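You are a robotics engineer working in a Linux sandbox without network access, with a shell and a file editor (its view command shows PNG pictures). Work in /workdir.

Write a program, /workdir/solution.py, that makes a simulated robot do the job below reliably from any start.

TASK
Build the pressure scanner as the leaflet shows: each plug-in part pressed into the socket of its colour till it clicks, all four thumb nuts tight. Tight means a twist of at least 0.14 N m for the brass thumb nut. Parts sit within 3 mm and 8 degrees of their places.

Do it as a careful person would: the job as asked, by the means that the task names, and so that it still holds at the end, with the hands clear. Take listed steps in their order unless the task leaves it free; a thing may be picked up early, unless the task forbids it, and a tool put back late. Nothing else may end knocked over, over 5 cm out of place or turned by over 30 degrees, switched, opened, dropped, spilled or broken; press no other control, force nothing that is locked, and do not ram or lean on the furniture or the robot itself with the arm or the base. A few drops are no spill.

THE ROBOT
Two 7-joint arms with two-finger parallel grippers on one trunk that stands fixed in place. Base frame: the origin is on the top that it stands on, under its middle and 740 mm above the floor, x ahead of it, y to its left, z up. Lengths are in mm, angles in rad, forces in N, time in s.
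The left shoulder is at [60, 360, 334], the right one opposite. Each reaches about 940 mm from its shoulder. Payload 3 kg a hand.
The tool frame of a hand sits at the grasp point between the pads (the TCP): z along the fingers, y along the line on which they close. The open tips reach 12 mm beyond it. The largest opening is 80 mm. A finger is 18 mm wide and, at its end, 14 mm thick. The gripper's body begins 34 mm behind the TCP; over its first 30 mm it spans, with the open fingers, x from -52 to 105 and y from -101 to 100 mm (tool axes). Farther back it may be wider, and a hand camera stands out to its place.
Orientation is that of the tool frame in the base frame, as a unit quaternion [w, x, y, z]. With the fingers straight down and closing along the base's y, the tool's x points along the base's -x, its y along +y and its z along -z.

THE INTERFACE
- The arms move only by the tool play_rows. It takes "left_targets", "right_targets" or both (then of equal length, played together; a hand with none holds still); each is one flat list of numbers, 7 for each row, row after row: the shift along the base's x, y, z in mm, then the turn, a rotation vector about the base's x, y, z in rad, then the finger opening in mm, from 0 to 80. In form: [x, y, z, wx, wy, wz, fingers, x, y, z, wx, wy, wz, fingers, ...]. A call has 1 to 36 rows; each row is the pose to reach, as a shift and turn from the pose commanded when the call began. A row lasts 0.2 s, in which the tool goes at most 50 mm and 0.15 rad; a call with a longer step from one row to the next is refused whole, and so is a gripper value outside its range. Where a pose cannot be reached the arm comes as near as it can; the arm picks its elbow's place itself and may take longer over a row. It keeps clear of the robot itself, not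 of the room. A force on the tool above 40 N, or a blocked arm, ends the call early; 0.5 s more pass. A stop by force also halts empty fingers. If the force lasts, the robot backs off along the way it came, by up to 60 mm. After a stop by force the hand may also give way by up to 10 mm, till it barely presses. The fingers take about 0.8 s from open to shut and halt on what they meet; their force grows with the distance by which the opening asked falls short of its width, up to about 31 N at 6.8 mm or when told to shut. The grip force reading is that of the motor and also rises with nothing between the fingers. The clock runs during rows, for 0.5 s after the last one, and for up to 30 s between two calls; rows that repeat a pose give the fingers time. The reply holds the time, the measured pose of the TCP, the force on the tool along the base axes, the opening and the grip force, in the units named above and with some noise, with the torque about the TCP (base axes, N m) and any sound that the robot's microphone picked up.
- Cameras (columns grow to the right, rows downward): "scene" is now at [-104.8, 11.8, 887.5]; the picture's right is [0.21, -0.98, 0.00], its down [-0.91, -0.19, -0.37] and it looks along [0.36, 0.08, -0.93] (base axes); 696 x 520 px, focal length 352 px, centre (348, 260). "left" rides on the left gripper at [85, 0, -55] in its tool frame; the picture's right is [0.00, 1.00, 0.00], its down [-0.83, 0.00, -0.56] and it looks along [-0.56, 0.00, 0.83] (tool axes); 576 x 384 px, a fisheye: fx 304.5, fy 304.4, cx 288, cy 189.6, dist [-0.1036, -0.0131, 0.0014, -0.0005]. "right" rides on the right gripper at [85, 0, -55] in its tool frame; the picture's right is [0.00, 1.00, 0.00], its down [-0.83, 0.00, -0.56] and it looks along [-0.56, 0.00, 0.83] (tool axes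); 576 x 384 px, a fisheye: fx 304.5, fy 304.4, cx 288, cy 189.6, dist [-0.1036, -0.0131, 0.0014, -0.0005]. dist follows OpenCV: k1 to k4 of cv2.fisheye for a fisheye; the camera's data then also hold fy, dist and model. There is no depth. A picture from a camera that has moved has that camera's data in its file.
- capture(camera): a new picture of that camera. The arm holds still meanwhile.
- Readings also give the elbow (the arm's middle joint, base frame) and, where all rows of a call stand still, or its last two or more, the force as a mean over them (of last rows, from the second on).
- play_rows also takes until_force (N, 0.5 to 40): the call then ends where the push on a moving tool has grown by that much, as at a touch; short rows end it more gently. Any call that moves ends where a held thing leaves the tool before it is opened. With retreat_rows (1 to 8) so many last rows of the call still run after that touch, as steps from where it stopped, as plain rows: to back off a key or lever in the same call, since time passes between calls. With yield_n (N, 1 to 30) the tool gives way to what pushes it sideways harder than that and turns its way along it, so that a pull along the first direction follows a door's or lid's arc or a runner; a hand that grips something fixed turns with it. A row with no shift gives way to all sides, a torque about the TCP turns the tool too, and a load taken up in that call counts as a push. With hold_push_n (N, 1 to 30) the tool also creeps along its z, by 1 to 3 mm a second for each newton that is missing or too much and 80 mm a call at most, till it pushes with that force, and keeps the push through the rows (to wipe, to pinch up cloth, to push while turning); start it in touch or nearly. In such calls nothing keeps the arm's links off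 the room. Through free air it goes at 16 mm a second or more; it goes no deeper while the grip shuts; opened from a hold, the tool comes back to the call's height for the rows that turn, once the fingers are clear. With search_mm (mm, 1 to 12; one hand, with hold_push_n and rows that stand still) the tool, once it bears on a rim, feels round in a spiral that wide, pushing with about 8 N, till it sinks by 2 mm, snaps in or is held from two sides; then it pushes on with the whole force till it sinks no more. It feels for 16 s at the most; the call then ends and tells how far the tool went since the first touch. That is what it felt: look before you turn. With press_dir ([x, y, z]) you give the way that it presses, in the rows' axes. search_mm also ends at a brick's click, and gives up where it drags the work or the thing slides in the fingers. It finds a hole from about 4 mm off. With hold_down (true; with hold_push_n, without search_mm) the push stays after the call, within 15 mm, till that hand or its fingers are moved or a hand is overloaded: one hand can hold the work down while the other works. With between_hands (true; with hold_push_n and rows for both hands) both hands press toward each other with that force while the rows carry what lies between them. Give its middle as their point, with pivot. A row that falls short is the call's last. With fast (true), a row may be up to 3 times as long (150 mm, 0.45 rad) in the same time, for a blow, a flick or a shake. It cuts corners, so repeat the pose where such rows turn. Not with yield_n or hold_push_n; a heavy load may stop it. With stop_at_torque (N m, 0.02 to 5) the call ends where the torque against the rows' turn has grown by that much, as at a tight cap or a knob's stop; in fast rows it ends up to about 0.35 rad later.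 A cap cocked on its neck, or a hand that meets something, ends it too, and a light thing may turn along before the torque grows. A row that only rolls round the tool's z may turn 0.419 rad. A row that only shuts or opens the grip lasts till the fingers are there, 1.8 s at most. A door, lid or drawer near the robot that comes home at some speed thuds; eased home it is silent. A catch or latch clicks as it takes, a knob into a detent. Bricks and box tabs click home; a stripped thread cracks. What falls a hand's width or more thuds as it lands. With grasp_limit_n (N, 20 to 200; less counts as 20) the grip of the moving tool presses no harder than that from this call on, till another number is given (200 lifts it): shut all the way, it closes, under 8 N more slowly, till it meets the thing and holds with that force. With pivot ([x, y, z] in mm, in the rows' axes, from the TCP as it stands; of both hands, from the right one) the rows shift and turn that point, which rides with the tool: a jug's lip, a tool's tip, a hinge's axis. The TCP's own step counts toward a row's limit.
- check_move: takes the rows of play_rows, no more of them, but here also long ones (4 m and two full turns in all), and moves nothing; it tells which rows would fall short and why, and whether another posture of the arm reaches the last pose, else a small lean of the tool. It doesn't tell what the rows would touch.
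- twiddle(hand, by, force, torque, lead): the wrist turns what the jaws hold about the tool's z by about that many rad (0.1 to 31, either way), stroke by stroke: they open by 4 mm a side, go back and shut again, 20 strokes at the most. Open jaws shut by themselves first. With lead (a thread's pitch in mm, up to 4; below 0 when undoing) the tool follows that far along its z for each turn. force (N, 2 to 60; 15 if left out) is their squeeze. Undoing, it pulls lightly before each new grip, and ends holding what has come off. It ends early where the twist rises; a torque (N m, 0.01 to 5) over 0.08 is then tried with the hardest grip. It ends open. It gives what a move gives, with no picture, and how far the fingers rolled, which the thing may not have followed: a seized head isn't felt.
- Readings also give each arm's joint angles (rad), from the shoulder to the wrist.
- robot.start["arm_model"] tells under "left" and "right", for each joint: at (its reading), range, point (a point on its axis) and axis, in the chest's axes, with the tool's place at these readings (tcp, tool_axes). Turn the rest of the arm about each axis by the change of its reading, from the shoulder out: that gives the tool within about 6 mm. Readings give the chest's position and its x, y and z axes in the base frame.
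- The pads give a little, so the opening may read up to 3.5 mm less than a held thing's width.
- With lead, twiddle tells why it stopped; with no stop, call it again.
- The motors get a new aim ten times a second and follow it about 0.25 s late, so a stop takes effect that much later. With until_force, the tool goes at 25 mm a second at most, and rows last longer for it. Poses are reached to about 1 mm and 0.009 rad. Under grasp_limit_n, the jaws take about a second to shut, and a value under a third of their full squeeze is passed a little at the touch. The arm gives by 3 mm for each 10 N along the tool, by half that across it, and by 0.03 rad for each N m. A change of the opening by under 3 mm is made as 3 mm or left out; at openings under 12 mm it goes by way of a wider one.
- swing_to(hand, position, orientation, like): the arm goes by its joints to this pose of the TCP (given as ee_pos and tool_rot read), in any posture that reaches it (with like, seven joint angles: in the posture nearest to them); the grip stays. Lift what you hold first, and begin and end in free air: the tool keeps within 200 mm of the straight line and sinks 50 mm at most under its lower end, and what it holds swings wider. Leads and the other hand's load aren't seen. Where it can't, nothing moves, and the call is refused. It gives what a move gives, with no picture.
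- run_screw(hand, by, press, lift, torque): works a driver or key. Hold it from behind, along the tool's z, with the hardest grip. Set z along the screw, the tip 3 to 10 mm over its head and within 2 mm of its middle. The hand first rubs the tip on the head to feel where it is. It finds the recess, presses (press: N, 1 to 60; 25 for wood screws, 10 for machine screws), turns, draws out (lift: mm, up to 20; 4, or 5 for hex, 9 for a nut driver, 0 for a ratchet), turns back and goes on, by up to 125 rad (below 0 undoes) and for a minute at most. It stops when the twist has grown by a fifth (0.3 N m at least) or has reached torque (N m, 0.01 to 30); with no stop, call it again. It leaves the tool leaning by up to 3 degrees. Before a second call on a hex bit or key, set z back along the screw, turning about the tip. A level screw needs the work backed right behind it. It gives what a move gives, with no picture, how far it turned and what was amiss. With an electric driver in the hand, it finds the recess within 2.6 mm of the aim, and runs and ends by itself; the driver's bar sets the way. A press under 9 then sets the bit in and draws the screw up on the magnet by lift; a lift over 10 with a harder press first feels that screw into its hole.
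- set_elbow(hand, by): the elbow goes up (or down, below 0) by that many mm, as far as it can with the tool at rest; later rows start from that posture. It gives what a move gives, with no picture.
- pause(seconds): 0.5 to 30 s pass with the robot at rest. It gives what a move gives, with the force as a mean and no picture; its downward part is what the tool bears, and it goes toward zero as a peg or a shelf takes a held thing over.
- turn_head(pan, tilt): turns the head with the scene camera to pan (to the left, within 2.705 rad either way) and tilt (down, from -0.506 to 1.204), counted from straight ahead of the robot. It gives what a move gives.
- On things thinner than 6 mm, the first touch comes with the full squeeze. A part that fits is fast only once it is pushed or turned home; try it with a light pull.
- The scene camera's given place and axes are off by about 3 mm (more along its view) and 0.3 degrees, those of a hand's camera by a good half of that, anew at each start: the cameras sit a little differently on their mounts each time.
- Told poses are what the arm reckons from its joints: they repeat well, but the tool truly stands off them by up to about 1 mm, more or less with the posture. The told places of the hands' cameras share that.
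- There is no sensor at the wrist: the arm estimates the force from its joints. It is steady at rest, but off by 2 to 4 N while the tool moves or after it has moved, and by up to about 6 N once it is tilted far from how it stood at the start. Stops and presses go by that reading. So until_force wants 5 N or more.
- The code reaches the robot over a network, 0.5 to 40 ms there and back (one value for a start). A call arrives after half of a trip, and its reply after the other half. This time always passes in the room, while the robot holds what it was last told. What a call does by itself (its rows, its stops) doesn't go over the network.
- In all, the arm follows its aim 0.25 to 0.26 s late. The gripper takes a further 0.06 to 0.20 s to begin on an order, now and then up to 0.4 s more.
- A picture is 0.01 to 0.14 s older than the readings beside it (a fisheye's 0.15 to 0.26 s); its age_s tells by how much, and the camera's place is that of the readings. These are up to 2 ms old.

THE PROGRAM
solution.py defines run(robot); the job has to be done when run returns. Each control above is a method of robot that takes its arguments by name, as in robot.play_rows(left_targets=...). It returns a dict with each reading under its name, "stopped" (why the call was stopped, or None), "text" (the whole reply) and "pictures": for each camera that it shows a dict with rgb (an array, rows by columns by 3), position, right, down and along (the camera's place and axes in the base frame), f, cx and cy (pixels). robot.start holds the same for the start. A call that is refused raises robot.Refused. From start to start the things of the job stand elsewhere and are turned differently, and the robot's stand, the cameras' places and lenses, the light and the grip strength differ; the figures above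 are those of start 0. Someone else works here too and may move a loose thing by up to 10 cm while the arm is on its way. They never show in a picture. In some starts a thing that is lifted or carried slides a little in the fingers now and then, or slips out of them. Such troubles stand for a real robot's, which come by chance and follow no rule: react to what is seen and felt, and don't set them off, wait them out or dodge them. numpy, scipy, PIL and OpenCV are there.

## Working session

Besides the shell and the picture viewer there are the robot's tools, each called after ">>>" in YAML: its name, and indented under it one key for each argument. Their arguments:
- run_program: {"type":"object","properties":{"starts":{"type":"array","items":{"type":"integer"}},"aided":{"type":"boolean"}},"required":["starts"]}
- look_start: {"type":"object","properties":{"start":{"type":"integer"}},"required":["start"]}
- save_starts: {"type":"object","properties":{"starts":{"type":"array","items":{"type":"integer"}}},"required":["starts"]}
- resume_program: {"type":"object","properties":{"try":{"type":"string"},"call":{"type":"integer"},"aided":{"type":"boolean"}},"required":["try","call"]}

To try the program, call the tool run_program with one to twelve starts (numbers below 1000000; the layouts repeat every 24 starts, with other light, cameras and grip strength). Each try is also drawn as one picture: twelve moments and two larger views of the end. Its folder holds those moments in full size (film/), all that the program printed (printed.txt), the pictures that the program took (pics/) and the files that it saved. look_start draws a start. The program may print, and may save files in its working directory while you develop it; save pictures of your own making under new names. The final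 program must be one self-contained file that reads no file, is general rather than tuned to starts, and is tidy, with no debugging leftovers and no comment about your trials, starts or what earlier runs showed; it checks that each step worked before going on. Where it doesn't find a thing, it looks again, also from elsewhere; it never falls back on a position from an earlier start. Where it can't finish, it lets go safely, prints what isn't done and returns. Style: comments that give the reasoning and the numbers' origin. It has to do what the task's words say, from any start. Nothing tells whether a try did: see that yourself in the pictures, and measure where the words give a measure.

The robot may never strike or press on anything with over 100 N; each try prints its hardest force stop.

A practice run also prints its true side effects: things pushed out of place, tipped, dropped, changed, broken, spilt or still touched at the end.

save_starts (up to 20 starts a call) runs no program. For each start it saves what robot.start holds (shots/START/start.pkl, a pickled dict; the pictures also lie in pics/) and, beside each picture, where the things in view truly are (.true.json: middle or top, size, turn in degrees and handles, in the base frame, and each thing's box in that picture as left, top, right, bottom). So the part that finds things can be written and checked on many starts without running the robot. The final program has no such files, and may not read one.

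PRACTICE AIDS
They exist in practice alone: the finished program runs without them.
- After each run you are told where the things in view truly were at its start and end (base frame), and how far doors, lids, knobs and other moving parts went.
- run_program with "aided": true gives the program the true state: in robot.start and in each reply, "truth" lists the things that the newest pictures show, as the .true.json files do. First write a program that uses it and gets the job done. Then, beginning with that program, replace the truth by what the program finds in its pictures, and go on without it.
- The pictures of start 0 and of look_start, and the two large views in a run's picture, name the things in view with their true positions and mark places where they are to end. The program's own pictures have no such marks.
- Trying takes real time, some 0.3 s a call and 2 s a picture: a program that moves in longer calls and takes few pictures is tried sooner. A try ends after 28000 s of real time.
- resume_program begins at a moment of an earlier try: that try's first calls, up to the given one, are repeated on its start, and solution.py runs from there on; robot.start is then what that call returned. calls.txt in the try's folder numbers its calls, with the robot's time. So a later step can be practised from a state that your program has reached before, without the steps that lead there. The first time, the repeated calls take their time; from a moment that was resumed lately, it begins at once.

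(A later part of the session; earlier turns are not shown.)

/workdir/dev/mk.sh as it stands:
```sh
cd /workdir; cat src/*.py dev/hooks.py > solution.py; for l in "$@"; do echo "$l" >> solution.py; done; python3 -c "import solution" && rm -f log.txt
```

>>> run_program:
  starts: [245,5,29,3,27,51]
  aided: true

```text
start 245: the program ran to its end; ended at 105 s after 56 calls; force stops 0; side effects: none; picture: runs/043_start245/film.png
truly, at the start (base frame, mm): scanner base middle [344.0, -33.0, 28.0], turned 30.0 degrees; sensor board middle [155.0, 126.0, 16.0], turned -4.0 degrees; logger board middle [440.0, 234.0, 6.0], turned -26.0 degrees; steel spacer middle [189.0, -160.0, 10.0], turned 43.0 degrees; steel spacer middle [85.0, -220.0, 10.0], turned 25.0 degrees; steel spacer middle [206.0, -384.0, 10.0], turned 112.0 degrees; steel spacer middle [37.0, -111.0, 10.0], turned 5.0 degrees; red pressure sensor middle [170.0, -119.0, 12.0], turned -3.0 degrees; yellow pressure sensor middle [385.0, -393.0, 12.0], turned 145.0 degrees; blue pressure sensor middle [395.0, -142.0, 12.0], turned -82.0 degrees; white pressure sensor middle [386.0, -458.0, 12.0], turned -163.0 degrees; controller module middle [284.0, -466.0, 8.0], turned 67.0 degrees; terminal block middle [425.0, -350.0, 10.0], turned -56.0 degrees; brass thumb nut middle [159.0, -233.0, 6.0], turned -94.0 degrees; brass thumb nut middle [394.0, -190.0, 6.0], turned 43.0 degrees; brass thumb nut middle [415.0, -279.0, 6.0], turned 171.0 degrees
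truly, at the end (base frame, mm): scanner base middle [344.0, -33.0, 28.0], turned 30.0 degrees; sensor board middle [344.0, -33.0, 29.0], turned 30.0 degrees; logger board middle [440.0, 234.0, 6.0], turned -26.0 degrees; steel spacer middle [189.0, -160.0, 10.0], turned 43.0 degrees; steel spacer middle [85.0, -220.0, 10.0], turned 25.0 degrees; steel spacer middle [206.0, -384.0, 10.0], turned 112.0 degrees; steel spacer middle [37.0, -111.0, 10.0], turned 5.0 degrees; red pressure sensor middle [170.0, -119.0, 12.0], turned -3.0 degrees; yellow pressure sensor middle [385.0, -393.0, 12.0], turned 145.0 degrees; blue pressure sensor middle [395.0, -142.0, 12.0], turned -82.0 degrees; white pressure sensor middle [386.0, -458.0, 12.0], turned -163.0 degrees; controller module middle [284.0, -466.0, 8.0], turned 67.0 degrees; terminal block middle [425.0, -350.0, 10.0], turned -56.0 degrees; brass thumb nut middle [159.0, -233.0, 6.0], turned -94.0 degrees; brass thumb nut middle [394.0, -190.0, 6.0], turned 43.0 degrees; brass thumb nut middle [415.0, -279.0, 6.0], turned 171.0 degrees
Trying again: the sensor board is no longer where it was.
The pressure scanner is built.

start 5: the program ran to its end; ended at 111 s after 63 calls; force stops 0; side effects: none; picture: runs/043_start5/film.png
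truly, at the start (base frame, mm): scanner base middle [344.0, -33.0, 28.0], turned 30.0 degrees; sensor board middle [155.0, 126.0, 16.0], turned -4.0 degrees; logger board middle [440.0, 234.0, 6.0], turned -26.0 degrees; steel spacer middle [189.0, -160.0, 10.0], turned 43.0 degrees; steel spacer middle [85.0, -220.0, 10.0], turned 25.0 degrees; steel spacer middle [206.0, -384.0, 10.0], turned 112.0 degrees; steel spacer middle [37.0, -111.0, 10.0], turned 5.0 degrees; red pressure sensor middle [170.0, -119.0, 12.0], turned -3.0 degrees; yellow pressure sensor middle [385.0, -393.0, 12.0], turned 145.0 degrees; blue pressure sensor middle [395.0, -142.0, 12.0], turned -82.0 degrees; white pressure sensor middle [386.0, -458.0, 12.0], turned -163.0 degrees; controller module middle [284.0, -466.0, 8.0], turned 67.0 degrees; terminal block middle [425.0, -350.0, 10.0], turned -56.0 degrees; brass thumb nut middle [159.0, -233.0, 6.0], turned -94.0 degrees; brass thumb nut middle [394.0, -190.0, 6.0], turned 43.0 degrees; brass thumb nut middle [415.0, -279.0, 6.0], turned 171.0 degrees
truly, at the end (base frame, mm): scanner base middle [344.0, -33.0, 28.0], turned 30.0 degrees; sensor board middle [345.0, -33.0, 29.0], turned 30.0 degrees; logger board middle [440.0, 234.0, 6.0], turned -26.0 degrees; steel spacer middle [189.0, -160.0, 10.0], turned 43.0 degrees; steel spacer middle [85.0, -220.0, 10.0], turned 25.0 degrees; steel spacer middle [206.0, -384.0, 10.0], turned 112.0 degrees; steel spacer middle [37.0, -111.0, 10.0], turned 5.0 degrees; red pressure sensor middle [170.0, -119.0, 12.0], turned -3.0 degrees; yellow pressure sensor middle [385.0, -393.0, 12.0], turned 145.0 degrees; blue pressure sensor middle [395.0, -142.0, 12.0], turned -82.0 degrees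; white pressure sensor middle [386.0, -458.0, 12.0], turned -163.0 degrees; controller module middle [284.0, -466.0, 8.0], turned 67.0 degrees; terminal block middle [425.0, -350.0, 10.0], turned -56.0 degrees; brass thumb nut middle [159.0, -233.0, 6.0], turned -94.0 degrees; brass thumb nut middle [394.0, -190.0, 6.0], turned 43.0 degrees; brass thumb nut middle [415.0, -279.0, 6.0], turned 171.0 degrees
Trying again: the load fell on the way.
The pressure scanner is built.

start 29: the program ran to its end; ended at 89 s after 49 calls; force stops 0; side effects: none; picture: runs/043_start29/film.png
truly, at the start (base frame, mm): scanner base middle [344.0, -33.0, 28.0], turned 30.0 degrees; sensor board middle [155.0, 126.0, 16.0], turned -4.0 degrees; logger board middle [440.0, 234.0, 6.0], turned -26.0 degrees; steel spacer middle [189.0, -160.0, 10.0], turned 43.0 degrees; steel spacer middle [85.0, -220.0, 10.0], turned 25.0 degrees; steel spacer middle [206.0, -384.0, 10.0], turned 112.0 degrees; steel spacer middle [37.0, -111.0, 10.0], turned 5.0 degrees; red pressure sensor middle [170.0, -119.0, 12.0], turned -3.0 degrees; yellow pressure sensor middle [385.0, -393.0, 12.0], turned 145.0 degrees; blue pressure sensor middle [395.0, -142.0, 12.0], turned -82.0 degrees; white pressure sensor middle [386.0, -458.0, 12.0], turned -163.0 degrees; controller module middle [284.0, -466.0, 8.0], turned 67.0 degrees; terminal block middle [425.0, -350.0, 10.0], turned -56.0 degrees; brass thumb nut middle [159.0, -233.0, 6.0], turned -94.0 degrees; brass thumb nut middle [394.0, -190.0, 6.0], turned 43.0 degrees; brass thumb nut middle [415.0, -279.0, 6.0], turned 171.0 degrees
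truly, at the end (base frame, mm): scanner base middle [344.0, -33.0, 28.0], turned 30.0 degrees; sensor board middle [345.0, -34.0, 29.0], turned 30.0 degrees; logger board middle [440.0, 234.0, 6.0], turned -26.0 degrees; steel spacer middle [189.0, -160.0, 10.0], turned 43.0 degrees; steel spacer middle [85.0, -220.0, 10.0], turned 25.0 degrees; steel spacer middle [206.0, -384.0, 10.0], turned 112.0 degrees; steel spacer middle [37.0, -111.0, 10.0], turned 5.0 degrees; red pressure sensor middle [170.0, -119.0, 12.0], turned -3.0 degrees; yellow pressure sensor middle [385.0, -393.0, 12.0], turned 145.0 degrees; blue pressure sensor middle [395.0, -142.0, 12.0], turned -82.0 degrees; white pressure sensor middle [386.0, -458.0, 12.0], turned -163.0 degrees; controller module middle [284.0, -466.0, 8.0], turned 67.0 degrees; terminal block middle [425.0, -350.0, 10.0], turned -56.0 degrees; brass thumb nut middle [159.0, -233.0, 6.0], turned -94.0 degrees; brass thumb nut middle [394.0, -190.0, 6.0], turned 43.0 degrees; brass thumb nut middle [415.0, -279.0, 6.0], turned 171.0 degrees
The pressure scanner is built.

start 3: the program ran to its end; ended at 85 s after 48 calls; force stops 0; side effects: none; picture: runs/043_start3/film.png
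truly, at the start (base frame, mm): scanner base middle [300.0, -75.0, 28.0], turned -159.0 degrees; sensor board middle [139.0, 128.0, 15.0], turned -116.0 degrees; logger board middle [423.0, 216.0, 14.0], turned 9.0 degrees; steel spacer middle [464.0, -347.0, 10.0], turned -60.0 degrees; steel spacer middle [106.0, -165.0, 10.0], turned -78.0 degrees; steel spacer middle [197.0, -186.0, 10.0], turned -14.0 degrees; steel spacer middle [388.0, -326.0, 10.0], turned 32.0 degrees; red pressure sensor middle [473.0, -436.0, 12.0], turned -42.0 degrees; yellow pressure sensor middle [161.0, -220.0, 12.0], turned 176.0 degrees; blue pressure sensor middle [415.0, -381.0, 12.0], turned 20.0 degrees; white pressure sensor middle [71.0, -123.0, 12.0], turned -147.0 degrees; controller module middle [122.0, -89.0, 8.0], turned 51.0 degrees; terminal block middle [157.0, -40.0, 10.0], turned -103.0 degrees; brass thumb nut middle [212.0, 244.0, 6.0], turned -84.0 degrees; brass thumb nut middle [420.0, 38.0, 6.0], turned 64.0 degrees; brass thumb nut middle [318.0, -454.0, 6.0], turned -121.0 degrees
truly, at the end (base frame, mm): scanner base middle [300.0, -75.0, 28.0], turned -159.0 degrees; sensor board middle [300.0, -74.0, 29.0], turned -159.0 degrees; logger board middle [423.0, 216.0, 14.0], turned 9.0 degrees; steel spacer middle [464.0, -347.0, 10.0], turned -60.0 degrees; steel spacer middle [106.0, -165.0, 10.0], turned -78.0 degrees; steel spacer middle [197.0, -186.0, 10.0], turned -14.0 degrees; steel spacer middle [388.0, -326.0, 10.0], turned 32.0 degrees; red pressure sensor middle [473.0, -436.0, 12.0], turned -42.0 degrees; yellow pressure sensor middle [161.0, -220.0, 12.0], turned 176.0 degrees; blue pressure sensor middle [415.0, -381.0, 12.0], turned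 20.0 degrees; white pressure sensor middle [71.0, -123.0, 12.0], turned -147.0 degrees; controller module middle [122.0, -89.0, 8.0], turned 51.0 degrees; terminal block middle [157.0, -40.0, 10.0], turned -103.0 degrees; brass thumb nut middle [212.0, 244.0, 6.0], turned -84.0 degrees; brass thumb nut middle [420.0, 38.0, 6.0], turned 64.0 degrees; brass thumb nut middle [318.0, -454.0, 6.0], turned -121.0 degrees
The pressure scanner is built.

start 27: the program ran to its end; ended at 91 s after 49 calls; force stops 0; side effects: none; picture: runs/043_start27/film.png
truly, at the start (base frame, mm): scanner base middle [300.0, -75.0, 28.0], turned -159.0 degrees; sensor board middle [139.0, 128.0, 15.0], turned -116.0 degrees; logger board middle [423.0, 216.0, 14.0], turned 9.0 degrees; steel spacer middle [464.0, -347.0, 10.0], turned -60.0 degrees; steel spacer middle [106.0, -165.0, 10.0], turned -78.0 degrees; steel spacer middle [197.0, -186.0, 10.0], turned -14.0 degrees; steel spacer middle [388.0, -326.0, 10.0], turned 32.0 degrees; red pressure sensor middle [473.0, -436.0, 12.0], turned -42.0 degrees; yellow pressure sensor middle [161.0, -220.0, 12.0], turned 176.0 degrees; blue pressure sensor middle [415.0, -381.0, 12.0], turned 20.0 degrees; white pressure sensor middle [71.0, -123.0, 12.0], turned -147.0 degrees; controller module middle [122.0, -89.0, 8.0], turned 51.0 degrees; terminal block middle [157.0, -40.0, 10.0], turned -103.0 degrees; brass thumb nut middle [212.0, 244.0, 6.0], turned -84.0 degrees; brass thumb nut middle [420.0, 38.0, 6.0], turned 64.0 degrees; brass thumb nut middle [318.0, -454.0, 6.0], turned -121.0 degrees
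truly, at the end (base frame, mm): scanner base middle [300.0, -75.0, 28.0], turned -159.0 degrees; sensor board middle [300.0, -75.0, 29.0], turned -159.0 degrees; logger board middle [423.0, 216.0, 14.0], turned 9.0 degrees; steel spacer middle [464.0, -347.0, 10.0], turned -60.0 degrees; steel spacer middle [106.0, -165.0, 10.0], turned -78.0 degrees; steel spacer middle [197.0, -186.0, 10.0], turned -14.0 degrees; steel spacer middle [388.0, -326.0, 10.0], turned 32.0 degrees; red pressure sensor middle [473.0, -436.0, 12.0], turned -42.0 degrees; yellow pressure sensor middle [161.0, -220.0, 12.0], turned 176.0 degrees; blue pressure sensor middle [415.0, -381.0, 12.0], turned 20.0 degrees; white pressure sensor middle [71.0, -123.0, 12.0], turned -147.0 degrees; controller module middle [122.0, -89.0, 8.0], turned 51.0 degrees; terminal block middle [157.0, -40.0, 10.0], turned -103.0 degrees; brass thumb nut middle [212.0, 244.0, 6.0], turned -84.0 degrees; brass thumb nut middle [420.0, 38.0, 6.0], turned 64.0 degrees; brass thumb nut middle [318.0, -454.0, 6.0], turned -121.0 degrees
The pressure scanner is built.

start 51: the program ran to its end; ended at 115 s after 59 calls; force stops 0; side effects: none; picture: runs/043_start51/film.png
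truly, at the start (base frame, mm): scanner base middle [300.0, -75.0, 28.0], turned -159.0 degrees; sensor board middle [139.0, 128.0, 15.0], turned -116.0 degrees; logger board middle [423.0, 216.0, 14.0], turned 9.0 degrees; steel spacer middle [464.0, -347.0, 10.0], turned -60.0 degrees; steel spacer middle [106.0, -165.0, 10.0], turned -78.0 degrees; steel spacer middle [197.0, -186.0, 10.0], turned -14.0 degrees; steel spacer middle [388.0, -326.0, 10.0], turned 32.0 degrees; red pressure sensor middle [473.0, -436.0, 12.0], turned -42.0 degrees; yellow pressure sensor middle [161.0, -220.0, 12.0], turned 176.0 degrees; blue pressure sensor middle [415.0, -381.0, 12.0], turned 20.0 degrees; white pressure sensor middle [71.0, -123.0, 12.0], turned -147.0 degrees; controller module middle [122.0, -89.0, 8.0], turned 51.0 degrees; terminal block middle [157.0, -40.0, 10.0], turned -103.0 degrees; brass thumb nut middle [212.0, 244.0, 6.0], turned -84.0 degrees; brass thumb nut middle [420.0, 38.0, 6.0], turned 64.0 degrees; brass thumb nut middle [318.0, -454.0, 6.0], turned -121.0 degrees
truly, at the end (base frame, mm): scanner base middle [300.0, -75.0, 28.0], turned -159.0 degrees; sensor board middle [300.0, -75.0, 29.0], turned -159.0 degrees; logger board middle [423.0, 216.0, 14.0], turned 9.0 degrees; steel spacer middle [464.0, -347.0, 10.0], turned -60.0 degrees; steel spacer middle [106.0, -165.0, 10.0], turned -78.0 degrees; steel spacer middle [197.0, -186.0, 10.0], turned -14.0 degrees; steel spacer middle [388.0, -326.0, 10.0], turned 32.0 degrees; red pressure sensor middle [473.0, -436.0, 12.0], turned -42.0 degrees; yellow pressure sensor middle [161.0, -220.0, 12.0], turned 176.0 degrees; blue pressure sensor middle [415.0, -381.0, 12.0], turned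 20.0 degrees; white pressure sensor middle [71.0, -123.0, 12.0], turned -147.0 degrees; controller module middle [122.0, -89.0, 8.0], turned 51.0 degrees; terminal block middle [157.0, -40.0, 10.0], turned -103.0 degrees; brass thumb nut middle [212.0, 244.0, 6.0], turned -84.0 degrees; brass thumb nut middle [420.0, 38.0, 6.0], turned 64.0 degrees; brass thumb nut middle [318.0, -454.0, 6.0], turned -121.0 degrees
Trying again: the fingers did not get down round the sensor board.
The pressure scanner is built.
```

```bash
cd /workdir && dev/lg 043 -g 'INSERTED|work|!!' | cut -c1-130; sh dev/mk.sh
```

```text
3:c37 work f0.54 e0.59 c0.83 [299.5 -73.5 2.1] yaw -159 tilt 0.1 ERR [-0.6 1.5 1.1] tilt 0
3:c43 INSERTED off [0.4 -0.1 1.6]
5:c37 !! line_up Setback the load fell on the way
5:c51 work f0.61 e0.66 c0.86 [344.3 -31.7 2.1] yaw 30 tilt 0.0 ERR [0.3 1.3 1.1] tilt 0
5:c58 INSERTED off [0.7 -1. 0.1]
27:c38 work f0.67 e0.70 c0.91 [298.6 -75.7 -0.1] yaw -159 tilt 0.1 ERR [-1.4 -0.7 -1.1] tilt 0
27:c43 INSERTED off [0.6 0.4 0. ]
29:c38 work f0.66 e0.70 c0.88 [343.8 -33.4 0.7] yaw 30 tilt 0.1 ERR [-0.3 -0.4 -0.3] tilt 0
29:c44 INSERTED off [0.7 -0. 0.3]
51:c34 !! pick Setback the fingers did not get down round the sensor board
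51:c49 work f0.59 e0.64 c0.85 [299.7 -75.2 0.6] yaw -159 tilt 0.1 ERR [-0.3 -0.2 -0.4] tilt 0
51:c54 INSERTED off [0.3 -0. 1. ]
245:c30 !! pick Setback the sensor board is no longer where it was
245:c46 work f0.52 e0.58 c0.81 [342.7 -34.1 0.4] yaw 30 tilt 0.1 ERR [-1.3 -1. -0.6] tilt 0
245:c51 INSERTED off [0.1 0.2 0.6]
```

>>> run_program:
  starts: [247,248,250,251,252,254]
  aided: true

```text
start 247: the program ran to its end; ended at 1690 s after 907 calls; force stops 0; side effects: none; picture: runs/044_start247/film.png
truly, at the start (base frame, mm): scanner base middle [265.0, 48.0, 28.0], turned 100.0 degrees; sensor board middle [203.0, 215.0, 21.0], turned 17.0 degrees; logger board middle [385.0, 260.0, 20.0], turned -79.0 degrees; steel spacer middle [168.0, -169.0, 10.0], turned -109.0 degrees; steel spacer middle [352.0, -217.0, 16.0], turned -99.0 degrees; steel spacer middle [118.0, -147.0, 10.0], turned 15.0 degrees; steel spacer middle [203.0, -75.0, 10.0], turned 122.0 degrees; red pressure sensor middle [417.0, -331.0, 12.0], turned 80.0 degrees; yellow pressure sensor middle [308.0, -312.0, 12.0], turned 105.0 degrees; blue pressure sensor middle [112.0, -75.0, 12.0], turned -43.0 degrees; white pressure sensor middle [154.0, -210.0, 12.0], turned 103.0 degrees; controller module middle [406.0, -121.0, 8.0], turned 17.0 degrees; terminal block middle [94.0, -34.0, 10.0], turned 44.0 degrees; brass thumb nut middle [437.0, 51.0, 6.0], turned 121.0 degrees; brass thumb nut middle [404.0, -24.0, 6.0], turned 72.0 degrees; brass thumb nut middle [122.0, 83.0, 6.0], turned -44.0 degrees
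truly, at the end (base frame, mm): scanner base middle [267.0, 45.0, 28.0], turned 101.0 degrees; sensor board middle [267.0, 46.0, 28.0], turned 102.0 degrees; logger board middle [251.0, 42.0, 49.0], turned 101.0 degrees; steel spacer middle [239.0, -24.0, 33.0], turned -102.0 degrees; steel spacer middle [263.0, 108.0, 33.0], turned 49.0 degrees; steel spacer middle [287.0, -14.0, 33.0], turned -23.0 degrees; steel spacer middle [216.0, 98.0, 33.0], turned 33.0 degrees; red pressure sensor middle [308.0, 5.0, 37.0], turned 101.0 degrees; yellow pressure sensor middle [301.0, 36.0, 37.0], turned 102.0 degrees; blue pressure sensor middle [295.0, 68.0, 37.0], turned 101.0 degrees; white pressure sensor middle [289.0, 99.0, 37.0], turned 101.0 degrees; controller module middle [254.0, 26.0, 58.0], turned 102.0 degrees; terminal block middle [246.0, 65.0, 60.0], turned 102.0 degrees; brass thumb nut middle [239.0, -24.0, 51.0], turned 48.0 degrees; brass thumb nut middle [287.0, -15.0, 51.0], turned 77.0 degrees; brass thumb nut middle [263.0, 107.0, 51.0], turned 40.0 degrees
Trying again: the logger board did not go home.
The pressure scanner is built.

start 248: the program ran to its end; ended at 1450 s after 811 calls; force stops 0; side effects: none; picture: runs/044_start248/film.png
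truly, at the start (base frame, mm): scanner base middle [330.0, -22.0, 28.0], turned -84.0 degrees; sensor board middle [218.0, 219.0, 16.0], turned -165.0 degrees; logger board middle [364.0, 151.0, 20.0], turned -93.0 degrees; steel spacer middle [424.0, 53.0, 10.0], turned 136.0 degrees; steel spacer middle [326.0, -382.0, 6.0], turned 125.0 degrees; steel spacer middle [352.0, -246.0, 16.0], turned 71.0 degrees; steel spacer middle [394.0, -296.0, 10.0], turned -124.0 degrees; red pressure sensor middle [223.0, -127.0, 12.0], turned -96.0 degrees; yellow pressure sensor middle [251.0, -471.0, 12.0], turned 20.0 degrees; blue pressure sensor middle [103.0, 4.0, 12.0], turned 75.0 degrees; white pressure sensor middle [172.0, -195.0, 12.0], turned -38.0 degrees; controller module middle [441.0, -11.0, 8.0], turned 80.0 degrees; terminal block middle [380.0, -187.0, 10.0], turned -148.0 degrees; brass thumb nut middle [300.0, -173.0, 6.0], turned -69.0 degrees; brass thumb nut middle [159.0, -14.0, 6.0], turned 120.0 degrees; brass thumb nut middle [398.0, -247.0, 6.0], turned 109.0 degrees
truly, at the end (base frame, mm): scanner base middle [332.0, -21.0, 28.0], turned -83.0 degrees; sensor board middle [333.0, -21.0, 28.0], turned -83.0 degrees; logger board middle [348.0, -18.0, 49.0], turned -83.0 degrees; steel spacer middle [380.0, -77.0, 33.0], turned 92.0 degrees; steel spacer middle [332.0, -83.0, 33.0], turned -150.0 degrees; red pressure sensor middle [295.0, 23.0, 37.0], turned -83.0 degrees; yellow pressure sensor middle [299.0, -9.0, 37.0], turned -83.0 degrees; blue pressure sensor middle [303.0, -41.0, 37.0], turned 97.0 degrees; white pressure sensor middle [307.0, -73.0, 37.0], turned -84.0 degrees; controller module middle [346.0, -3.0, 58.0], turned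 98.0 degrees; terminal block middle [351.0, -42.0, 60.0], turned -83.0 degrees; brass thumb nut middle [379.0, -78.0, 51.0], turned -60.0 degrees; brass thumb nut middle [331.0, -84.0, 51.0], turned 75.0 degrees; brass thumb nut middle [317.0, 40.0, 51.0], turned 10.0 degrees; brass thumb nut middle [364.0, 45.0, 51.0], turned -100.0 degrees
Trying again: the thumb nut is no longer where it was.
The pressure scanner is built.

start 250: the program ran to its end; ended at 1591 s after 881 calls; force stops 1, the hardest at 40 N; side effects: none; picture: runs/044_start250/film.png
truly, at the start (base frame, mm): scanner base middle [314.0, -175.0, 28.0], turned 59.0 degrees; sensor board middle [197.0, 11.0, 19.0], turned -24.0 degrees; logger board middle [495.0, 80.0, 6.0], turned 36.0 degrees; steel spacer middle [439.0, -266.0, 10.0], turned 129.0 degrees; steel spacer middle [375.0, 9.0, 10.0], turned -138.0 degrees; steel spacer middle [139.0, -153.0, 10.0], turned -167.0 degrees; steel spacer middle [403.0, -381.0, 10.0], turned 168.0 degrees; red pressure sensor middle [399.0, -531.0, 12.0], turned 84.0 degrees; yellow pressure sensor middle [311.0, -401.0, 12.0], turned 77.0 degrees; blue pressure sensor middle [294.0, -543.0, 12.0], turned 55.0 degrees; white pressure sensor middle [342.0, -532.0, 12.0], turned 78.0 degrees; controller module middle [28.0, -230.0, 8.0], turned -153.0 degrees; terminal block middle [210.0, -557.0, 10.0], turned -52.0 degrees; brass thumb nut middle [288.0, 172.0, 6.0], turned -10.0 degrees; brass thumb nut middle [290.0, -54.0, 6.0], turned -23.0 degrees; brass thumb nut middle [179.0, -217.0, 6.0], turned 148.0 degrees
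truly, at the end (base frame, mm): scanner base middle [310.0, -168.0, 28.0], turned 58.0 degrees; sensor board middle [310.0, -167.0, 28.0], turned 58.0 degrees; logger board middle [297.0, -159.0, 49.0], turned 58.0 degrees; steel spacer middle [284.0, -225.0, 33.0], turned 95.0 degrees; steel spacer middle [243.0, -200.0, 33.0], turned 149.0 degrees; red pressure sensor middle [311.0, -225.0, 37.0], turned 58.0 degrees; yellow pressure sensor middle [329.0, -198.0, 37.0], turned 57.0 degrees; blue pressure sensor middle [345.0, -171.0, 38.0], turned 58.0 degrees; white pressure sensor middle [363.0, -144.0, 37.0], turned -123.0 degrees; controller module middle [288.0, -173.0, 58.0], turned -122.0 degrees; terminal block middle [310.0, -139.0, 60.0], turned 58.0 degrees; brass thumb nut middle [350.0, -120.0, 51.0], turned -41.0 degrees; brass thumb nut middle [310.0, -95.0, 51.0], turned -68.0 degrees; brass thumb nut middle [243.0, -199.0, 51.0], turned 47.0 degrees; brass thumb nut middle [284.0, -225.0, 51.0], turned -86.0 degrees
Trying again: the sensor board is no longer where it was.
Trying again: the sensor board has shifted in the fingers.
Trying again: the blue sensor has shifted in the fingers.
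Trying again: the thumb nut has shifted in the fingers.
Trying again: the load fell on the way.
The pressure scanner is built.

start 251: the program ran to its end; ended at 1397 s after 784 calls; force stops 0; side effects: none; picture: runs/044_start251/film.png
truly, at the start (base frame, mm): scanner base middle [279.0, 128.0, 28.0], turned 6.0 degrees; sensor board middle [125.0, 102.0, 8.0], turned 83.0 degrees; logger board middle [244.0, 280.0, 20.0], turned 17.0 degrees; steel spacer middle [341.0, -18.0, 10.0], turned -67.0 degrees; steel spacer middle [402.0, -66.0, 10.0], turned 153.0 degrees; steel spacer middle [232.0, -71.0, 10.0], turned -41.0 degrees; steel spacer middle [311.0, 20.0, 10.0], turned 102.0 degrees; red pressure sensor middle [167.0, -38.0, 12.0], turned 71.0 degrees; yellow pressure sensor middle [147.0, -139.0, 12.0], turned -13.0 degrees; blue pressure sensor middle [289.0, -305.0, 9.0], turned -178.0 degrees; white pressure sensor middle [309.0, -164.0, 9.0], turned 167.0 degrees; controller module middle [445.0, -334.0, 8.0], turned 178.0 degrees; terminal block middle [389.0, 51.0, 10.0], turned 83.0 degrees; brass thumb nut middle [403.0, 137.0, 6.0], turned -98.0 degrees; brass thumb nut middle [124.0, -30.0, 6.0], turned -2.0 degrees; brass thumb nut middle [410.0, 327.0, 6.0], turned 50.0 degrees
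truly, at the end (base frame, mm): scanner base middle [277.0, 121.0, 28.0], turned 7.0 degrees; sensor board middle [277.0, 121.0, 28.0], turned 7.0 degrees; logger board middle [275.0, 136.0, 49.0], turned 7.0 degrees; red pressure sensor middle [233.0, 84.0, 37.0], turned -173.0 degrees; yellow pressure sensor middle [265.0, 87.0, 37.0], turned 7.0 degrees; blue pressure sensor middle [297.0, 91.0, 37.0], turned -173.0 degrees; white pressure sensor middle [329.0, 95.0, 37.0], turned -174.0 degrees; controller module middle [259.0, 134.0, 58.0], turned -174.0 degrees; terminal block middle [299.0, 139.0, 60.0], turned -173.0 degrees; brass thumb nut middle [334.0, 169.0, 51.0], turned -121.0 degrees; brass thumb nut middle [217.0, 106.0, 51.0], turned -35.0 degrees; brass thumb nut middle [211.0, 153.0, 51.0], turned -37.0 degrees; brass thumb nut middle [340.0, 121.0, 51.0], turned -55.0 degrees
Trying again: something lies where the blue sensor was to be laid.
Trying again: the red sensor has shifted in the fingers.
Trying again: the thumb nut is no longer where it was.
The pressure scanner is built.

start 252: the program ran to its end; ended at 1288 s after 714 calls; force stops 1, the hardest at 41 N; side effects: none; picture: runs/044_start252/film.png
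truly, at the start (base frame, mm): scanner base middle [312.0, 76.0, 28.0], turned 93.0 degrees; sensor board middle [219.0, 323.0, 22.0], turned 51.0 degrees; logger board middle [130.0, 129.0, 6.0], turned -128.0 degrees; steel spacer middle [280.0, -265.0, 10.0], turned 165.0 degrees; steel spacer middle [261.0, -346.0, 10.0], turned 90.0 degrees; steel spacer middle [97.0, -175.0, 10.0], turned -166.0 degrees; steel spacer middle [413.0, 150.0, 10.0], turned 12.0 degrees; red pressure sensor middle [307.0, -58.0, 12.0], turned 4.0 degrees; yellow pressure sensor middle [159.0, -43.0, 12.0], turned 147.0 degrees; blue pressure sensor middle [113.0, 16.0, 12.0], turned -132.0 degrees; white pressure sensor middle [534.0, -150.0, 12.0], turned 35.0 degrees; controller module middle [409.0, -224.0, 8.0], turned 25.0 degrees; terminal block middle [290.0, -309.0, 10.0], turned -15.0 degrees; brass thumb nut middle [116.0, -58.0, 6.0], turned -66.0 degrees; brass thumb nut middle [397.0, 14.0, 6.0], turned -64.0 degrees; brass thumb nut middle [199.0, 1.0, 6.0], turned -171.0 degrees
truly, at the end (base frame, mm): scanner base middle [312.0, 76.0, 28.0], turned 93.0 degrees; sensor board middle [312.0, 77.0, 28.0], turned 93.0 degrees; logger board middle [297.0, 75.0, 49.0], turned 93.0 degrees; steel spacer middle [323.0, 15.0, 33.0], turned -62.0 degrees; steel spacer middle [275.0, 12.0, 33.0], turned -21.0 degrees; red pressure sensor middle [347.0, 30.0, 37.0], turned -87.0 degrees; yellow pressure sensor middle [345.0, 62.0, 37.0], turned -87.0 degrees; blue pressure sensor middle [344.0, 94.0, 37.0], turned -87.0 degrees; white pressure sensor middle [342.0, 126.0, 37.0], turned 93.0 degrees; controller module middle [298.0, 59.0, 58.0], turned -87.0 degrees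; terminal block middle [296.0, 99.0, 60.0], turned -87.0 degrees; brass thumb nut middle [269.0, 136.0, 51.0], turned -150.0 degrees; brass thumb nut middle [317.0, 139.0, 51.0], turned -81.0 degrees; brass thumb nut middle [324.0, 15.0, 51.0], turned 125.0 degrees; brass thumb nut middle [276.0, 12.0, 51.0], turned -160.0 degrees
Trying again: something lies where the sensor board was to be laid.
Trying again: the sensor board has shifted in the fingers.
Trying again: the blue sensor did not go home.
The pressure scanner is built.

start 254: the program ran to its end; ended at 2038 s after 1081 calls; force stops 0; side effects: none; picture: runs/044_start254/film.png
truly, at the start (base frame, mm): scanner base middle [350.0, 16.0, 28.0], turned -134.0 degrees; sensor board middle [151.0, 47.0, 8.0], turned 75.0 degrees; logger board middle [417.0, 272.0, 14.0], turned 88.0 degrees; steel spacer middle [261.0, -374.0, 10.0], turned -140.0 degrees; steel spacer middle [394.0, -128.0, 10.0], turned 22.0 degrees; steel spacer middle [170.0, -68.0, 10.0], turned 43.0 degrees; steel spacer middle [91.0, -140.0, 10.0], turned -54.0 degrees; red pressure sensor middle [113.0, -208.0, 12.0], turned 161.0 degrees; yellow pressure sensor middle [398.0, -185.0, 12.0], turned 101.0 degrees; blue pressure sensor middle [93.0, -76.0, 12.0], turned 28.0 degrees; white pressure sensor middle [383.0, -286.0, 12.0], turned -8.0 degrees; controller module middle [215.0, -311.0, 8.0], turned 110.0 degrees; terminal block middle [308.0, -271.0, 8.0], turned -178.0 degrees; brass thumb nut middle [136.0, -33.0, 6.0], turned 5.0 degrees; brass thumb nut middle [258.0, 151.0, 6.0], turned 84.0 degrees; brass thumb nut middle [311.0, 193.0, 6.0], turned -149.0 degrees
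truly, at the end (base frame, mm): scanner base middle [350.0, 20.0, 28.0], turned -135.0 degrees; sensor board middle [350.0, 21.0, 28.0], turned -135.0 degrees; logger board middle [363.0, 9.0, 49.0], turned -135.0 degrees; steel spacer middle [301.0, -18.0, 33.0], turned 159.0 degrees; steel spacer middle [422.0, 36.0, 33.0], turned 39.0 degrees; steel spacer middle [336.0, -52.0, 33.0], turned 57.0 degrees; red pressure sensor middle [361.0, 78.0, 37.0], turned -135.0 degrees; yellow pressure sensor middle [339.0, 55.0, 37.0], turned 45.0 degrees; blue pressure sensor middle [316.0, 32.0, 37.0], turned 46.0 degrees; white pressure sensor middle [294.0, 10.0, 37.0], turned 45.0 degrees; controller module middle [374.0, 20.0, 58.0], turned 45.0 degrees; terminal block middle [346.0, -8.0, 60.0], turned -135.0 degrees; brass thumb nut middle [335.0, -52.0, 51.0], turned 34.0 degrees; brass thumb nut middle [301.0, -18.0, 51.0], turned 23.0 degrees; brass thumb nut middle [422.0, 36.0, 51.0], turned -179.0 degrees; brass thumb nut middle [388.0, 70.0, 51.0], turned -132.0 degrees
Trying again: the logger board has shifted in the fingers.
Trying again: the fingers did not get down round the thumb nut.
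Trying again: the thumb nut has shifted in the fingers.
The pressure scanner is built.
```

```bash
cd /workdir; dev/lg 044 -g 'passed its limit|!! [^c]' | grep -v JOINTS | cut -c1-150; for s in 247 248 250 251 252 254; do echo $s $(grep -c 'HEARD.*snap' runs/044_start$s/log.txt) $(dev/lg 044_$s -g TIGHT | sed 's/.*TIGHT//; s/\[.*//' | awk '{print $NF}') grasps $(grep -c GRASP runs/044_start$s/log.txt); done; dev/lg 044_250 -g 'STEP [123] '
```

```text
247:c461 !! insert Setback the logger board did not go home
248:c491 !! pick Setback the thumb nut is no longer where it was
250:c34 !! pick Setback the sensor board is no longer where it was
250:c50 !! see_hold Setback the sensor board has shifted in the fingers
250:c130 !! see_hold Setback the blue sensor has shifted in the fingers
250:c138 . play_ l [353.5 -175.1 44.7] F [-1.5 1.7 3. ] gap 17.2 {'until_force': 33} STOP the force on the tool passed its limit at 40 N (the readings
250:c415 !! see_hold Setback the thumb nut has shifted in the fingers
250:c667 !! lay_down Setback the load fell on the way
251:c134 !! lay_down Setback something lies where the blue sensor was to be laid
251:c139 !! lay_down Setback something lies where the blue sensor was to be laid
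251:c144 !! lay_down Setback something lies where the blue sensor was to be laid
251:c149 !! lay_down Setback something lies where the blue sensor was to be laid
251:c223 !! see_hold Setback the red sensor has shifted in the fingers
251:c634 !! pick Setback the thumb nut is no longer where it was
252:c41 !! lay_down Setback something lies where the sensor board was to be laid
252:c44 !! see_hold Setback the sensor board has shifted in the fingers
252:c95 . play_ r [341.2 127.7 43.8] F [-1.3 -0.5 0.5] gap 16.9 {'until_force': 28} STOP the force on the tool passed its limit at 41 N (the readings 
252:c122 !! insert Setback the blue sensor did not go home
254:c474 !! see_hold Setback the logger board has shifted in the fingers
254:c498 !! pick Setback the fingers did not get down round the thumb nut
254:c883 !! see_hold Setback the thumb nut has shifted in the fingers
247 6 38:TF32 33:TF32 33:TF32 33:TF32 grasps 20
248 6 33:TF27 33:TF27 33:TF27 33:TF36 grasps 23
250 5 33:TF27 33:TF27 33:TF27 34:TF27 grasps 25
251 6 33:TF28 33:TF28 33:TF28 33:TF28 grasps 20
252 6 33:TF26 33:TF28 33:TF26 33:TF27 grasps 17
254 6 34:TF30 33:TF30 33:TF30 33:TF27 grasps 22
c60 STEP 1 white sensor (48, -32, 24.3)
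c89 STEP 2 blue sensor (16, -32, 24.3)
c130 STEP 2 blue sensor (16, -32, 24.3)
c142 STEP 3 yellow sensor (-16, -32, 24.3)
```

```bash
cd /workdir && dev/lg 044_250 118 142 -a | cut -c1-190; grep JOINTS runs/044_start250/log.txt | cut -c1-900; dev/lg 040 -g TIGHT | cut -c1-120 | head -8;  dev/lg 044_247 -g TIGHT
```

```text
c118 . swing r [315.5 154.9 138.9] F [-1.1 -0.3 1.7] gap 30.4
c119 . swing r [560.6 -285.6 329.6] F [-0.9 -1.6 1. ] gap 30.4
c120 . swing r [317.1 -624.5 466.7] F [-0.3 0.1 1.6] gap 30.4
c121 . swing l [419.9 158.8 114.2] F [-0.1 0.9 -0.9] gap 25.7
c122 . swing l [420. 159.2 69.4] F [0.4 0.5 0. ] gap 25.7
c123 view 34 left [378. 233.6 124.2]
c123 hover f0.36 e0.44 c0.61 [-1.7 3.1 -0. ] ERR [-0.4 2.1 0.2] tilt 0
c124 . play_ l [418.3 162.4 47.5] F [-0.3 0.4 -0.8] gap 25.7
c125 . play_ l [418.3 161.9 19.6] F [-0.8 1.4 -0.7] gap 25.7 uf
c126 . play_ l [418.3 161.9 19.6] F [-0.8 1.5 -0.4] gap 17.2
c127 view 35 left [376.7 236.2 74.3]
c127 grip 17.2 27.1 f0.23 e0.29 c0.57 [0. 0. 0.]
c128 . play_ l [418.3 162.1 69.2] F [-0.2 0.4 -1.6] gap 17.2
c129 . swing l [350.5 -177.8 88.5] F [0.1 0.5 -1.8] gap 17.2
c130 view 36 left [394.5 -105. 143.4]
c130 hold f0.24 e0.32 c0.51 [-0.5 0.2 0. ] -0 | slid f0.32 e0.41 c0.55 [-0.1 0.1 0.3] 10 TRUE [-3.4 1.6 1.5] tilt 1
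c130 !! see_hold Setback the blue sensor has shifted in the fingers
c130 PRINT Trying again: the blue sensor has shifted in the fingers.
c130 STEP 2 blue sensor (16, -32, 24.3)
c131 . swing l [351.3 -176.9 89.4] F [0.3 1.1 -0.3] gap 17.2
c132 view 37 left [399.3 -96.8 128.5]
c132 hold f0.28 e0.41 c0.34 [-0. 0.2 0. ] -0 | slid f0.31 e0.40 c0.54 [-0.2 0.1 4.1] 27 TRUE [-3.6 0.5 1.6] tilt 9
c132 work f0.42 e0.54 c0.55 [313.8 -174. -0.4] yaw 58 tilt 0.1 ERR [-0.2 1. -1.4] tilt 0
c133 . play_ l [350. -176.2 88.8] F [0.9 0.7 -0.2] gap 17.2
c133 insert at [350. -176.1 44.1] yaw 59 tilt 170.0
c134 . play_ l [350.2 -176.1 57.1] F [1.3 0.3 -0.3] gap 17.2
c135 . play_ l [350.5 -176.3 50.8] F [0.4 1.1 0.4] gap 17.2 {'until_force': 12} STOP touch
c136 . play_ l [353.7 -174.5 48.8] F [-1.5 1.4 2.8] gap 17.2 {'hold_push_n': 12, 'search_mm': 4} STOP it sank and bears again, or is held from two sides
c137 . play_ l [353.8 -174.4 48. ] F [-2.2 1.4 3.7] gap 17.2 {'until_force': 28} STOP touch
c138 . play_ l [353.5 -175.1 44.7] F [-1.5 1.7 3. ] gap 17.2 {'until_force': 33} STOP the force on the tool passed its limit at 40 N (the readings are from after the
c138 JOINTS time: 269.0 | left_ee_pos: [353.5, -175.1, 44.7] | left_tool_rot: [0.036, 0.869, 0.488, -0.077] | left_force: [-1.5, 1.7, 3.0] | left_wrist_torque: [0.1, -0.06, -0.1] | left_fing
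c139 . play_ l [353.5 -175.1 44.7] F [-1.5 1.5 3.1] gap 17.2
c139 INSERTED off [3.5 1. 0.6]
c140 . play_ l [353.5 -175.1 44.6] F [0.4 0.2 -1.2] gap 22.2
c141 . play_ l [353.1 -174.3 83.5] F [-0.9 -0.2 -0.4] gap 22.2
c142 view 38 left [401.4 -94.8 123.4]
c142 seated f0.49 e0.55 c0.80 [0.1 -0.5 0.1] yaw -1 tilt 0.8
c142 DONE blue sensor
c142 STEP 3 yellow sensor (-16, -32, 24.3)
 269.0 c138   JOINTS time: 269.0 | left_ee_pos: [353.5, -175.1, 44.7] | left_tool_rot: [0.036, 0.869, 0.488, -0.077] | left_force: [-1.5, 1.7, 3.0] | left_wrist_torque: [0.1, -0.06, -0.1] | left_finger_gap: 17.2 | left_finger_force: 26.9 | left_joint angles: [0.82, 0.641, 0.227, 2.016, 0.056, 0.436, -1.168] | left_elbow: [219.1, 161.9, 538.8] | right_ee_pos: [318.2, -624.1, 466.8] | right_tool_rot: [0.001, 0.197, 0.98, 0.001] | right_force: [-1.2, 0.4, 2.4] | right_wrist_torque: [-0.02, 0.1, -0.04] | right_finger_gap: 30.4 | right_finger_force: 0.0 | right_joint angles: [-0.805, -0.6, 0.005, 2.3, 0.005, 1.44, -0.405] | right_elbow: [-15.8, -280.1, 641.0] | left joints allow a turn about the tool's z of: [3.142, -3.84] | chest position: [-0.0, 0.1, 333.9] | chest axes: [[1.0, 0.0, 0.0001], [0.0, 1.0, 0.0], [-0.0001, 0.0, 1.0]] | stops so far: 1, the hardest at 40 N | stopped in row 16 (le
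17:c516 TIGHT 33:TF28 [310.0, 93.0, 51.0]
17:c603 TIGHT 33:TF29 [187.0, 93.0, 51.0]
17:c687 TIGHT 33:TF31 [188.0, 91.0, 51.0]
17:c794 TIGHT 33:TF32 [314.0, 138.0, 51.0]
22:c431 TIGHT 33:TF27 [383.0, 134.0, 6.0]
22:c511 TIGHT 33:TF28 [315.0, 47.0, 51.0]
22:c596 TIGHT 33:TF28 [268.0, 39.0, 51.0]
22:c702 TIGHT 33:TF28 [251.0, 161.0, 51.0]
c570 TIGHT 33:-F32 38:TF32 [237.0, -21.0, 51.0]
c655 TIGHT 33:TF32 [238.0, -22.0, 51.0]
c738 TIGHT 33:TF32 [263.0, 108.0, 51.0]
c823 TIGHT 33:TF32 [287.0, -14.0, 51.0]
```

```bash
cd /workdir && dev/lg 044_251 120 170 -a | cut -c1-170
```

```text
c120 . swing l [298.1 -299.1 262.9] F [-1.3 0.5 2.1] gap 22.1
c121 . swing l [600. 235.8 395.4] F [0.5 0.1 0.8] gap 22.1
c122 . swing l [317.8 624.8 466.4] F [2.2 0.9 0.4] gap 22.1
c123 . swing r [293.8 -307.5 65.6] F [-1. -3.2 1.8] gap 31.4
c124 view 33 right [284.4 -300.2 166.1]
c124 hover f0.53 e0.63 c0.67 [-1.7 -2.2 -0.1] ERR [-0.3 -0.5 -0.1] tilt 90
c125 . play_ r [292.5 -309.6 44. ] F [-0.3 -2.7 1.9] gap 31.4
c126 . play_ r [292.3 -309.3 16.3] F [-1. -2.3 1.3] gap 31.4 uf
c127 . play_ r [292.3 -309.3 16.3] F [-1.2 -2.3 1.5] gap 17.0
c128 view 34 right [282.5 -301.8 116.7]
c128 grip 17.0 27.8 f0.02 e0.05 c-0.33 [0. 0. 0.]
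c129 . play_ r [291.9 -309.5 66.1] F [-0.2 -1.2 1.7] gap 17.0
c130 . swing r [333.3 -330.4 110.1] F [-0.8 -0.8 1.2] gap 17.0
c131 . swing r [551. -349.7 70.2] F [-1.3 -1.9 1.2] gap 17.0
c132 view 35 right [601. -437.2 74.1]
c132 hold f0.02 e0.08 c-0.53 [-0.7 0.8 0. ] 0 | slid f0.09 e0.18 c-0.05 [-0. 0.1 5.6] -17 TRUE [6.5 -1. 7.6] tilt 12
c133 . play_ r [551.3 -350.1 51.2] F [-0.5 -2.3 1.9] gap 17.0
c134 . play_ r [551.8 -349.8 27.9] F [-0.9 -1. 2.3] gap 17.0 uf STOP touch
c134 !! lay_down Setback something lies where the blue sensor was to be laid
c134 PRINT Trying again: something lies where the blue sensor was to be laid.
c135 . play_ r [550.8 -349.8 77.5] F [-0.6 -2.2 -0.8] gap 17.0 uf
c135 STEP 2 blue sensor (16, -32, 24.3)
c136 . swing r [485.5 -491.2 71.1] F [-0.8 -1.6 -0.6] gap 17.0
c137 view 36 right [586. -490.4 73.5]
c137 hold f0.03 e0.11 c-0.48 [0.4 0.2 -0. ] -0 | slid f0.09 e0.20 c-0.09 [-0.1 -0.2 6. ] -28 TRUE [6.6 -1. 6.5] tilt 11
c138 . play_ r [485.3 -490.7 50.5] F [-1.1 -1.4 0.5] gap 17.0
c139 . play_ r [485.9 -490.2 28. ] F [-1. -0.6 1.7] gap 17.0 uf STOP touch
c139 !! lay_down Setback something lies where the blue sensor was to be laid
c139 PRINT Trying again: something lies where the blue sensor was to be laid.
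c140 . play_ r [485.3 -491. 78.3] F [-0.4 -0.5 -0.7] gap 17.0 uf
c140 STEP 2 blue sensor (16, -32, 24.3)
c141 . swing r [461.1 -229.8 70.5] F [-0.5 -1.8 0.5] gap 17.0
c142 view 37 right [511.6 -317.2 73.6]
c142 hold f0.02 e0.08 c-0.57 [-0.5 0.5 0. ] 0 | slid f0.08 e0.18 c-0.06 [-0.1 -0.2 7.2] -16 TRUE [6.8 -1.3 7.3] tilt 11
c143 . play_ r [461.3 -229.5 50.5] F [-1.5 -1.6 0.9] gap 17.0
c144 . play_ r [461. -229.9 28. ] F [-0.2 -1.7 2.5] gap 17.0 uf STOP touch
c144 !! lay_down Setback something lies where the blue sensor was to be laid
c144 PRINT Trying again: something lies where the blue sensor was to be laid.
c145 . play_ r [460.9 -229.7 77.7] F [0. -1.4 0.7] gap 17.0 uf
c145 STEP 2 blue sensor (16, -32, 24.3)
c146 . swing r [549.9 -414.8 70.2] F [-0.9 -2.1 0.3] gap 17.0
c147 view 38 right [550.5 -515.9 73.3]
c147 hold f0.01 e0.07 c-0.59 [-0.7 0.6 -0. ] 0 | slid f0.07 e0.16 c-0.10 [-0. 0.1 5.3] -18 TRUE [6. -1.4 7.4] tilt 11
c148 . play_ r [549.4 -415.1 50.5] F [1.1 -1.1 0.5] gap 17.0
c149 . play_ r [549.3 -415.5 28. ] F [-0.1 -2.4 2. ] gap 17.0 uf STOP touch
c149 !! lay_down Setback something lies where the blue sensor was to be laid
c149 PRINT Trying again: something lies where the blue sensor was to be laid.
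c150 . play_ r [549.5 -415.2 77.6] F [-0.8 0. 0.4] gap 17.0 uf
c150 STEP 2 blue sensor (16, -32, 24.3)
c151 . swing r [381.9 -182.5 109.9] F [0.9 -1.4 0.2] gap 17.0
c152 . swing r [305. -40.6 70.4] F [0.7 -1.5 -0.4] gap 17.0
c153 view 39 right [405.5 -41.4 73.6]
c153 hold f0.04 e0.17 c-0.48 [0.3 -0.1 -0. ] 0 | slid f0.11 e0.20 c0.04 [0. -0.4 5. ] -33 TRUE [7.2 -1.6 6.7] tilt 11
c154 . play_ r [305. -41.1 50.7] F [-1.9 -1.2 0.1] gap 17.0
c155 . play_ r [305.9 -40.7 28.1] F [0. 0.4 1.5] gap 17.0 uf STOP touch
c156 . play_ r [305.8 -40.7 28.1] F [0. 0.5 1.4] gap 17.0
c157 . play_ r [305.8 -40.7 28. ] F [-0.2 0.3 0.5] gap 30.1
c158 . play_ r [304.5 -40.6 78. ] F [0.2 -0.6 -0.8] gap 30.1
c159 . swing r [314.6 -4.5 112.9] F [0.9 -0.2 0.8] gap 30.1
c160 view 40 right [299.9 -40.5 206.7]
c161 . swing r [305.8 -48.3 103.3] F [0.9 1.3 0.4] gap 30.1
c162 view 41 right [338. -126.2 159. ]
c162 fit blue sensor [40, 41] q0.30 e0.45 c0.68 [303.5 -43. -0. ] yaw -88 tilt 0.0 ERR [-0.5 -1. 0.2] tilt 0
c162 GRASP right cost 0.0 square True lay 0.00 open 26.0 [303.5 -43. 19.5] yaw -88 tilt 180.0 room [36.5]
c163 . play_ r [305.7 -48.3 103.1] F [1. 1.1 0.4] gap 26.2
c164 . swing r [303.6 -42.9 69.8] F [-0.5 -0.1 0.2] gap 26.2
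c165 view 42 right [306.5 -127.6 125.5]
c165 hover f0.37 e0.46 c0.60 [0. 0.7 -0. ] ERR [-0.5 -0.4 0.2] tilt 0
c166 . play_ r [303. -42.2 47.8] F [1.5 -0.7 1.6] gap 26.2
c167 . play_ r [303.8 -42.3 19.4] F [0. 1.1 1.1] gap 26.2 uf
c168 . play_ r [303.7 -42.3 19.4] F [0. 1.2 1.1] gap 17.3
c169 view 43 right [306.3 -127.1 75.4]
c169 grip 17.3 28.4 f0.37 e0.46 c0.62 [-0.2 -0.2 0. ]
c170 . play_ r [303.4 -42.8 69.6] F [-0.3 0.1 -0.9] gap 17.3
```

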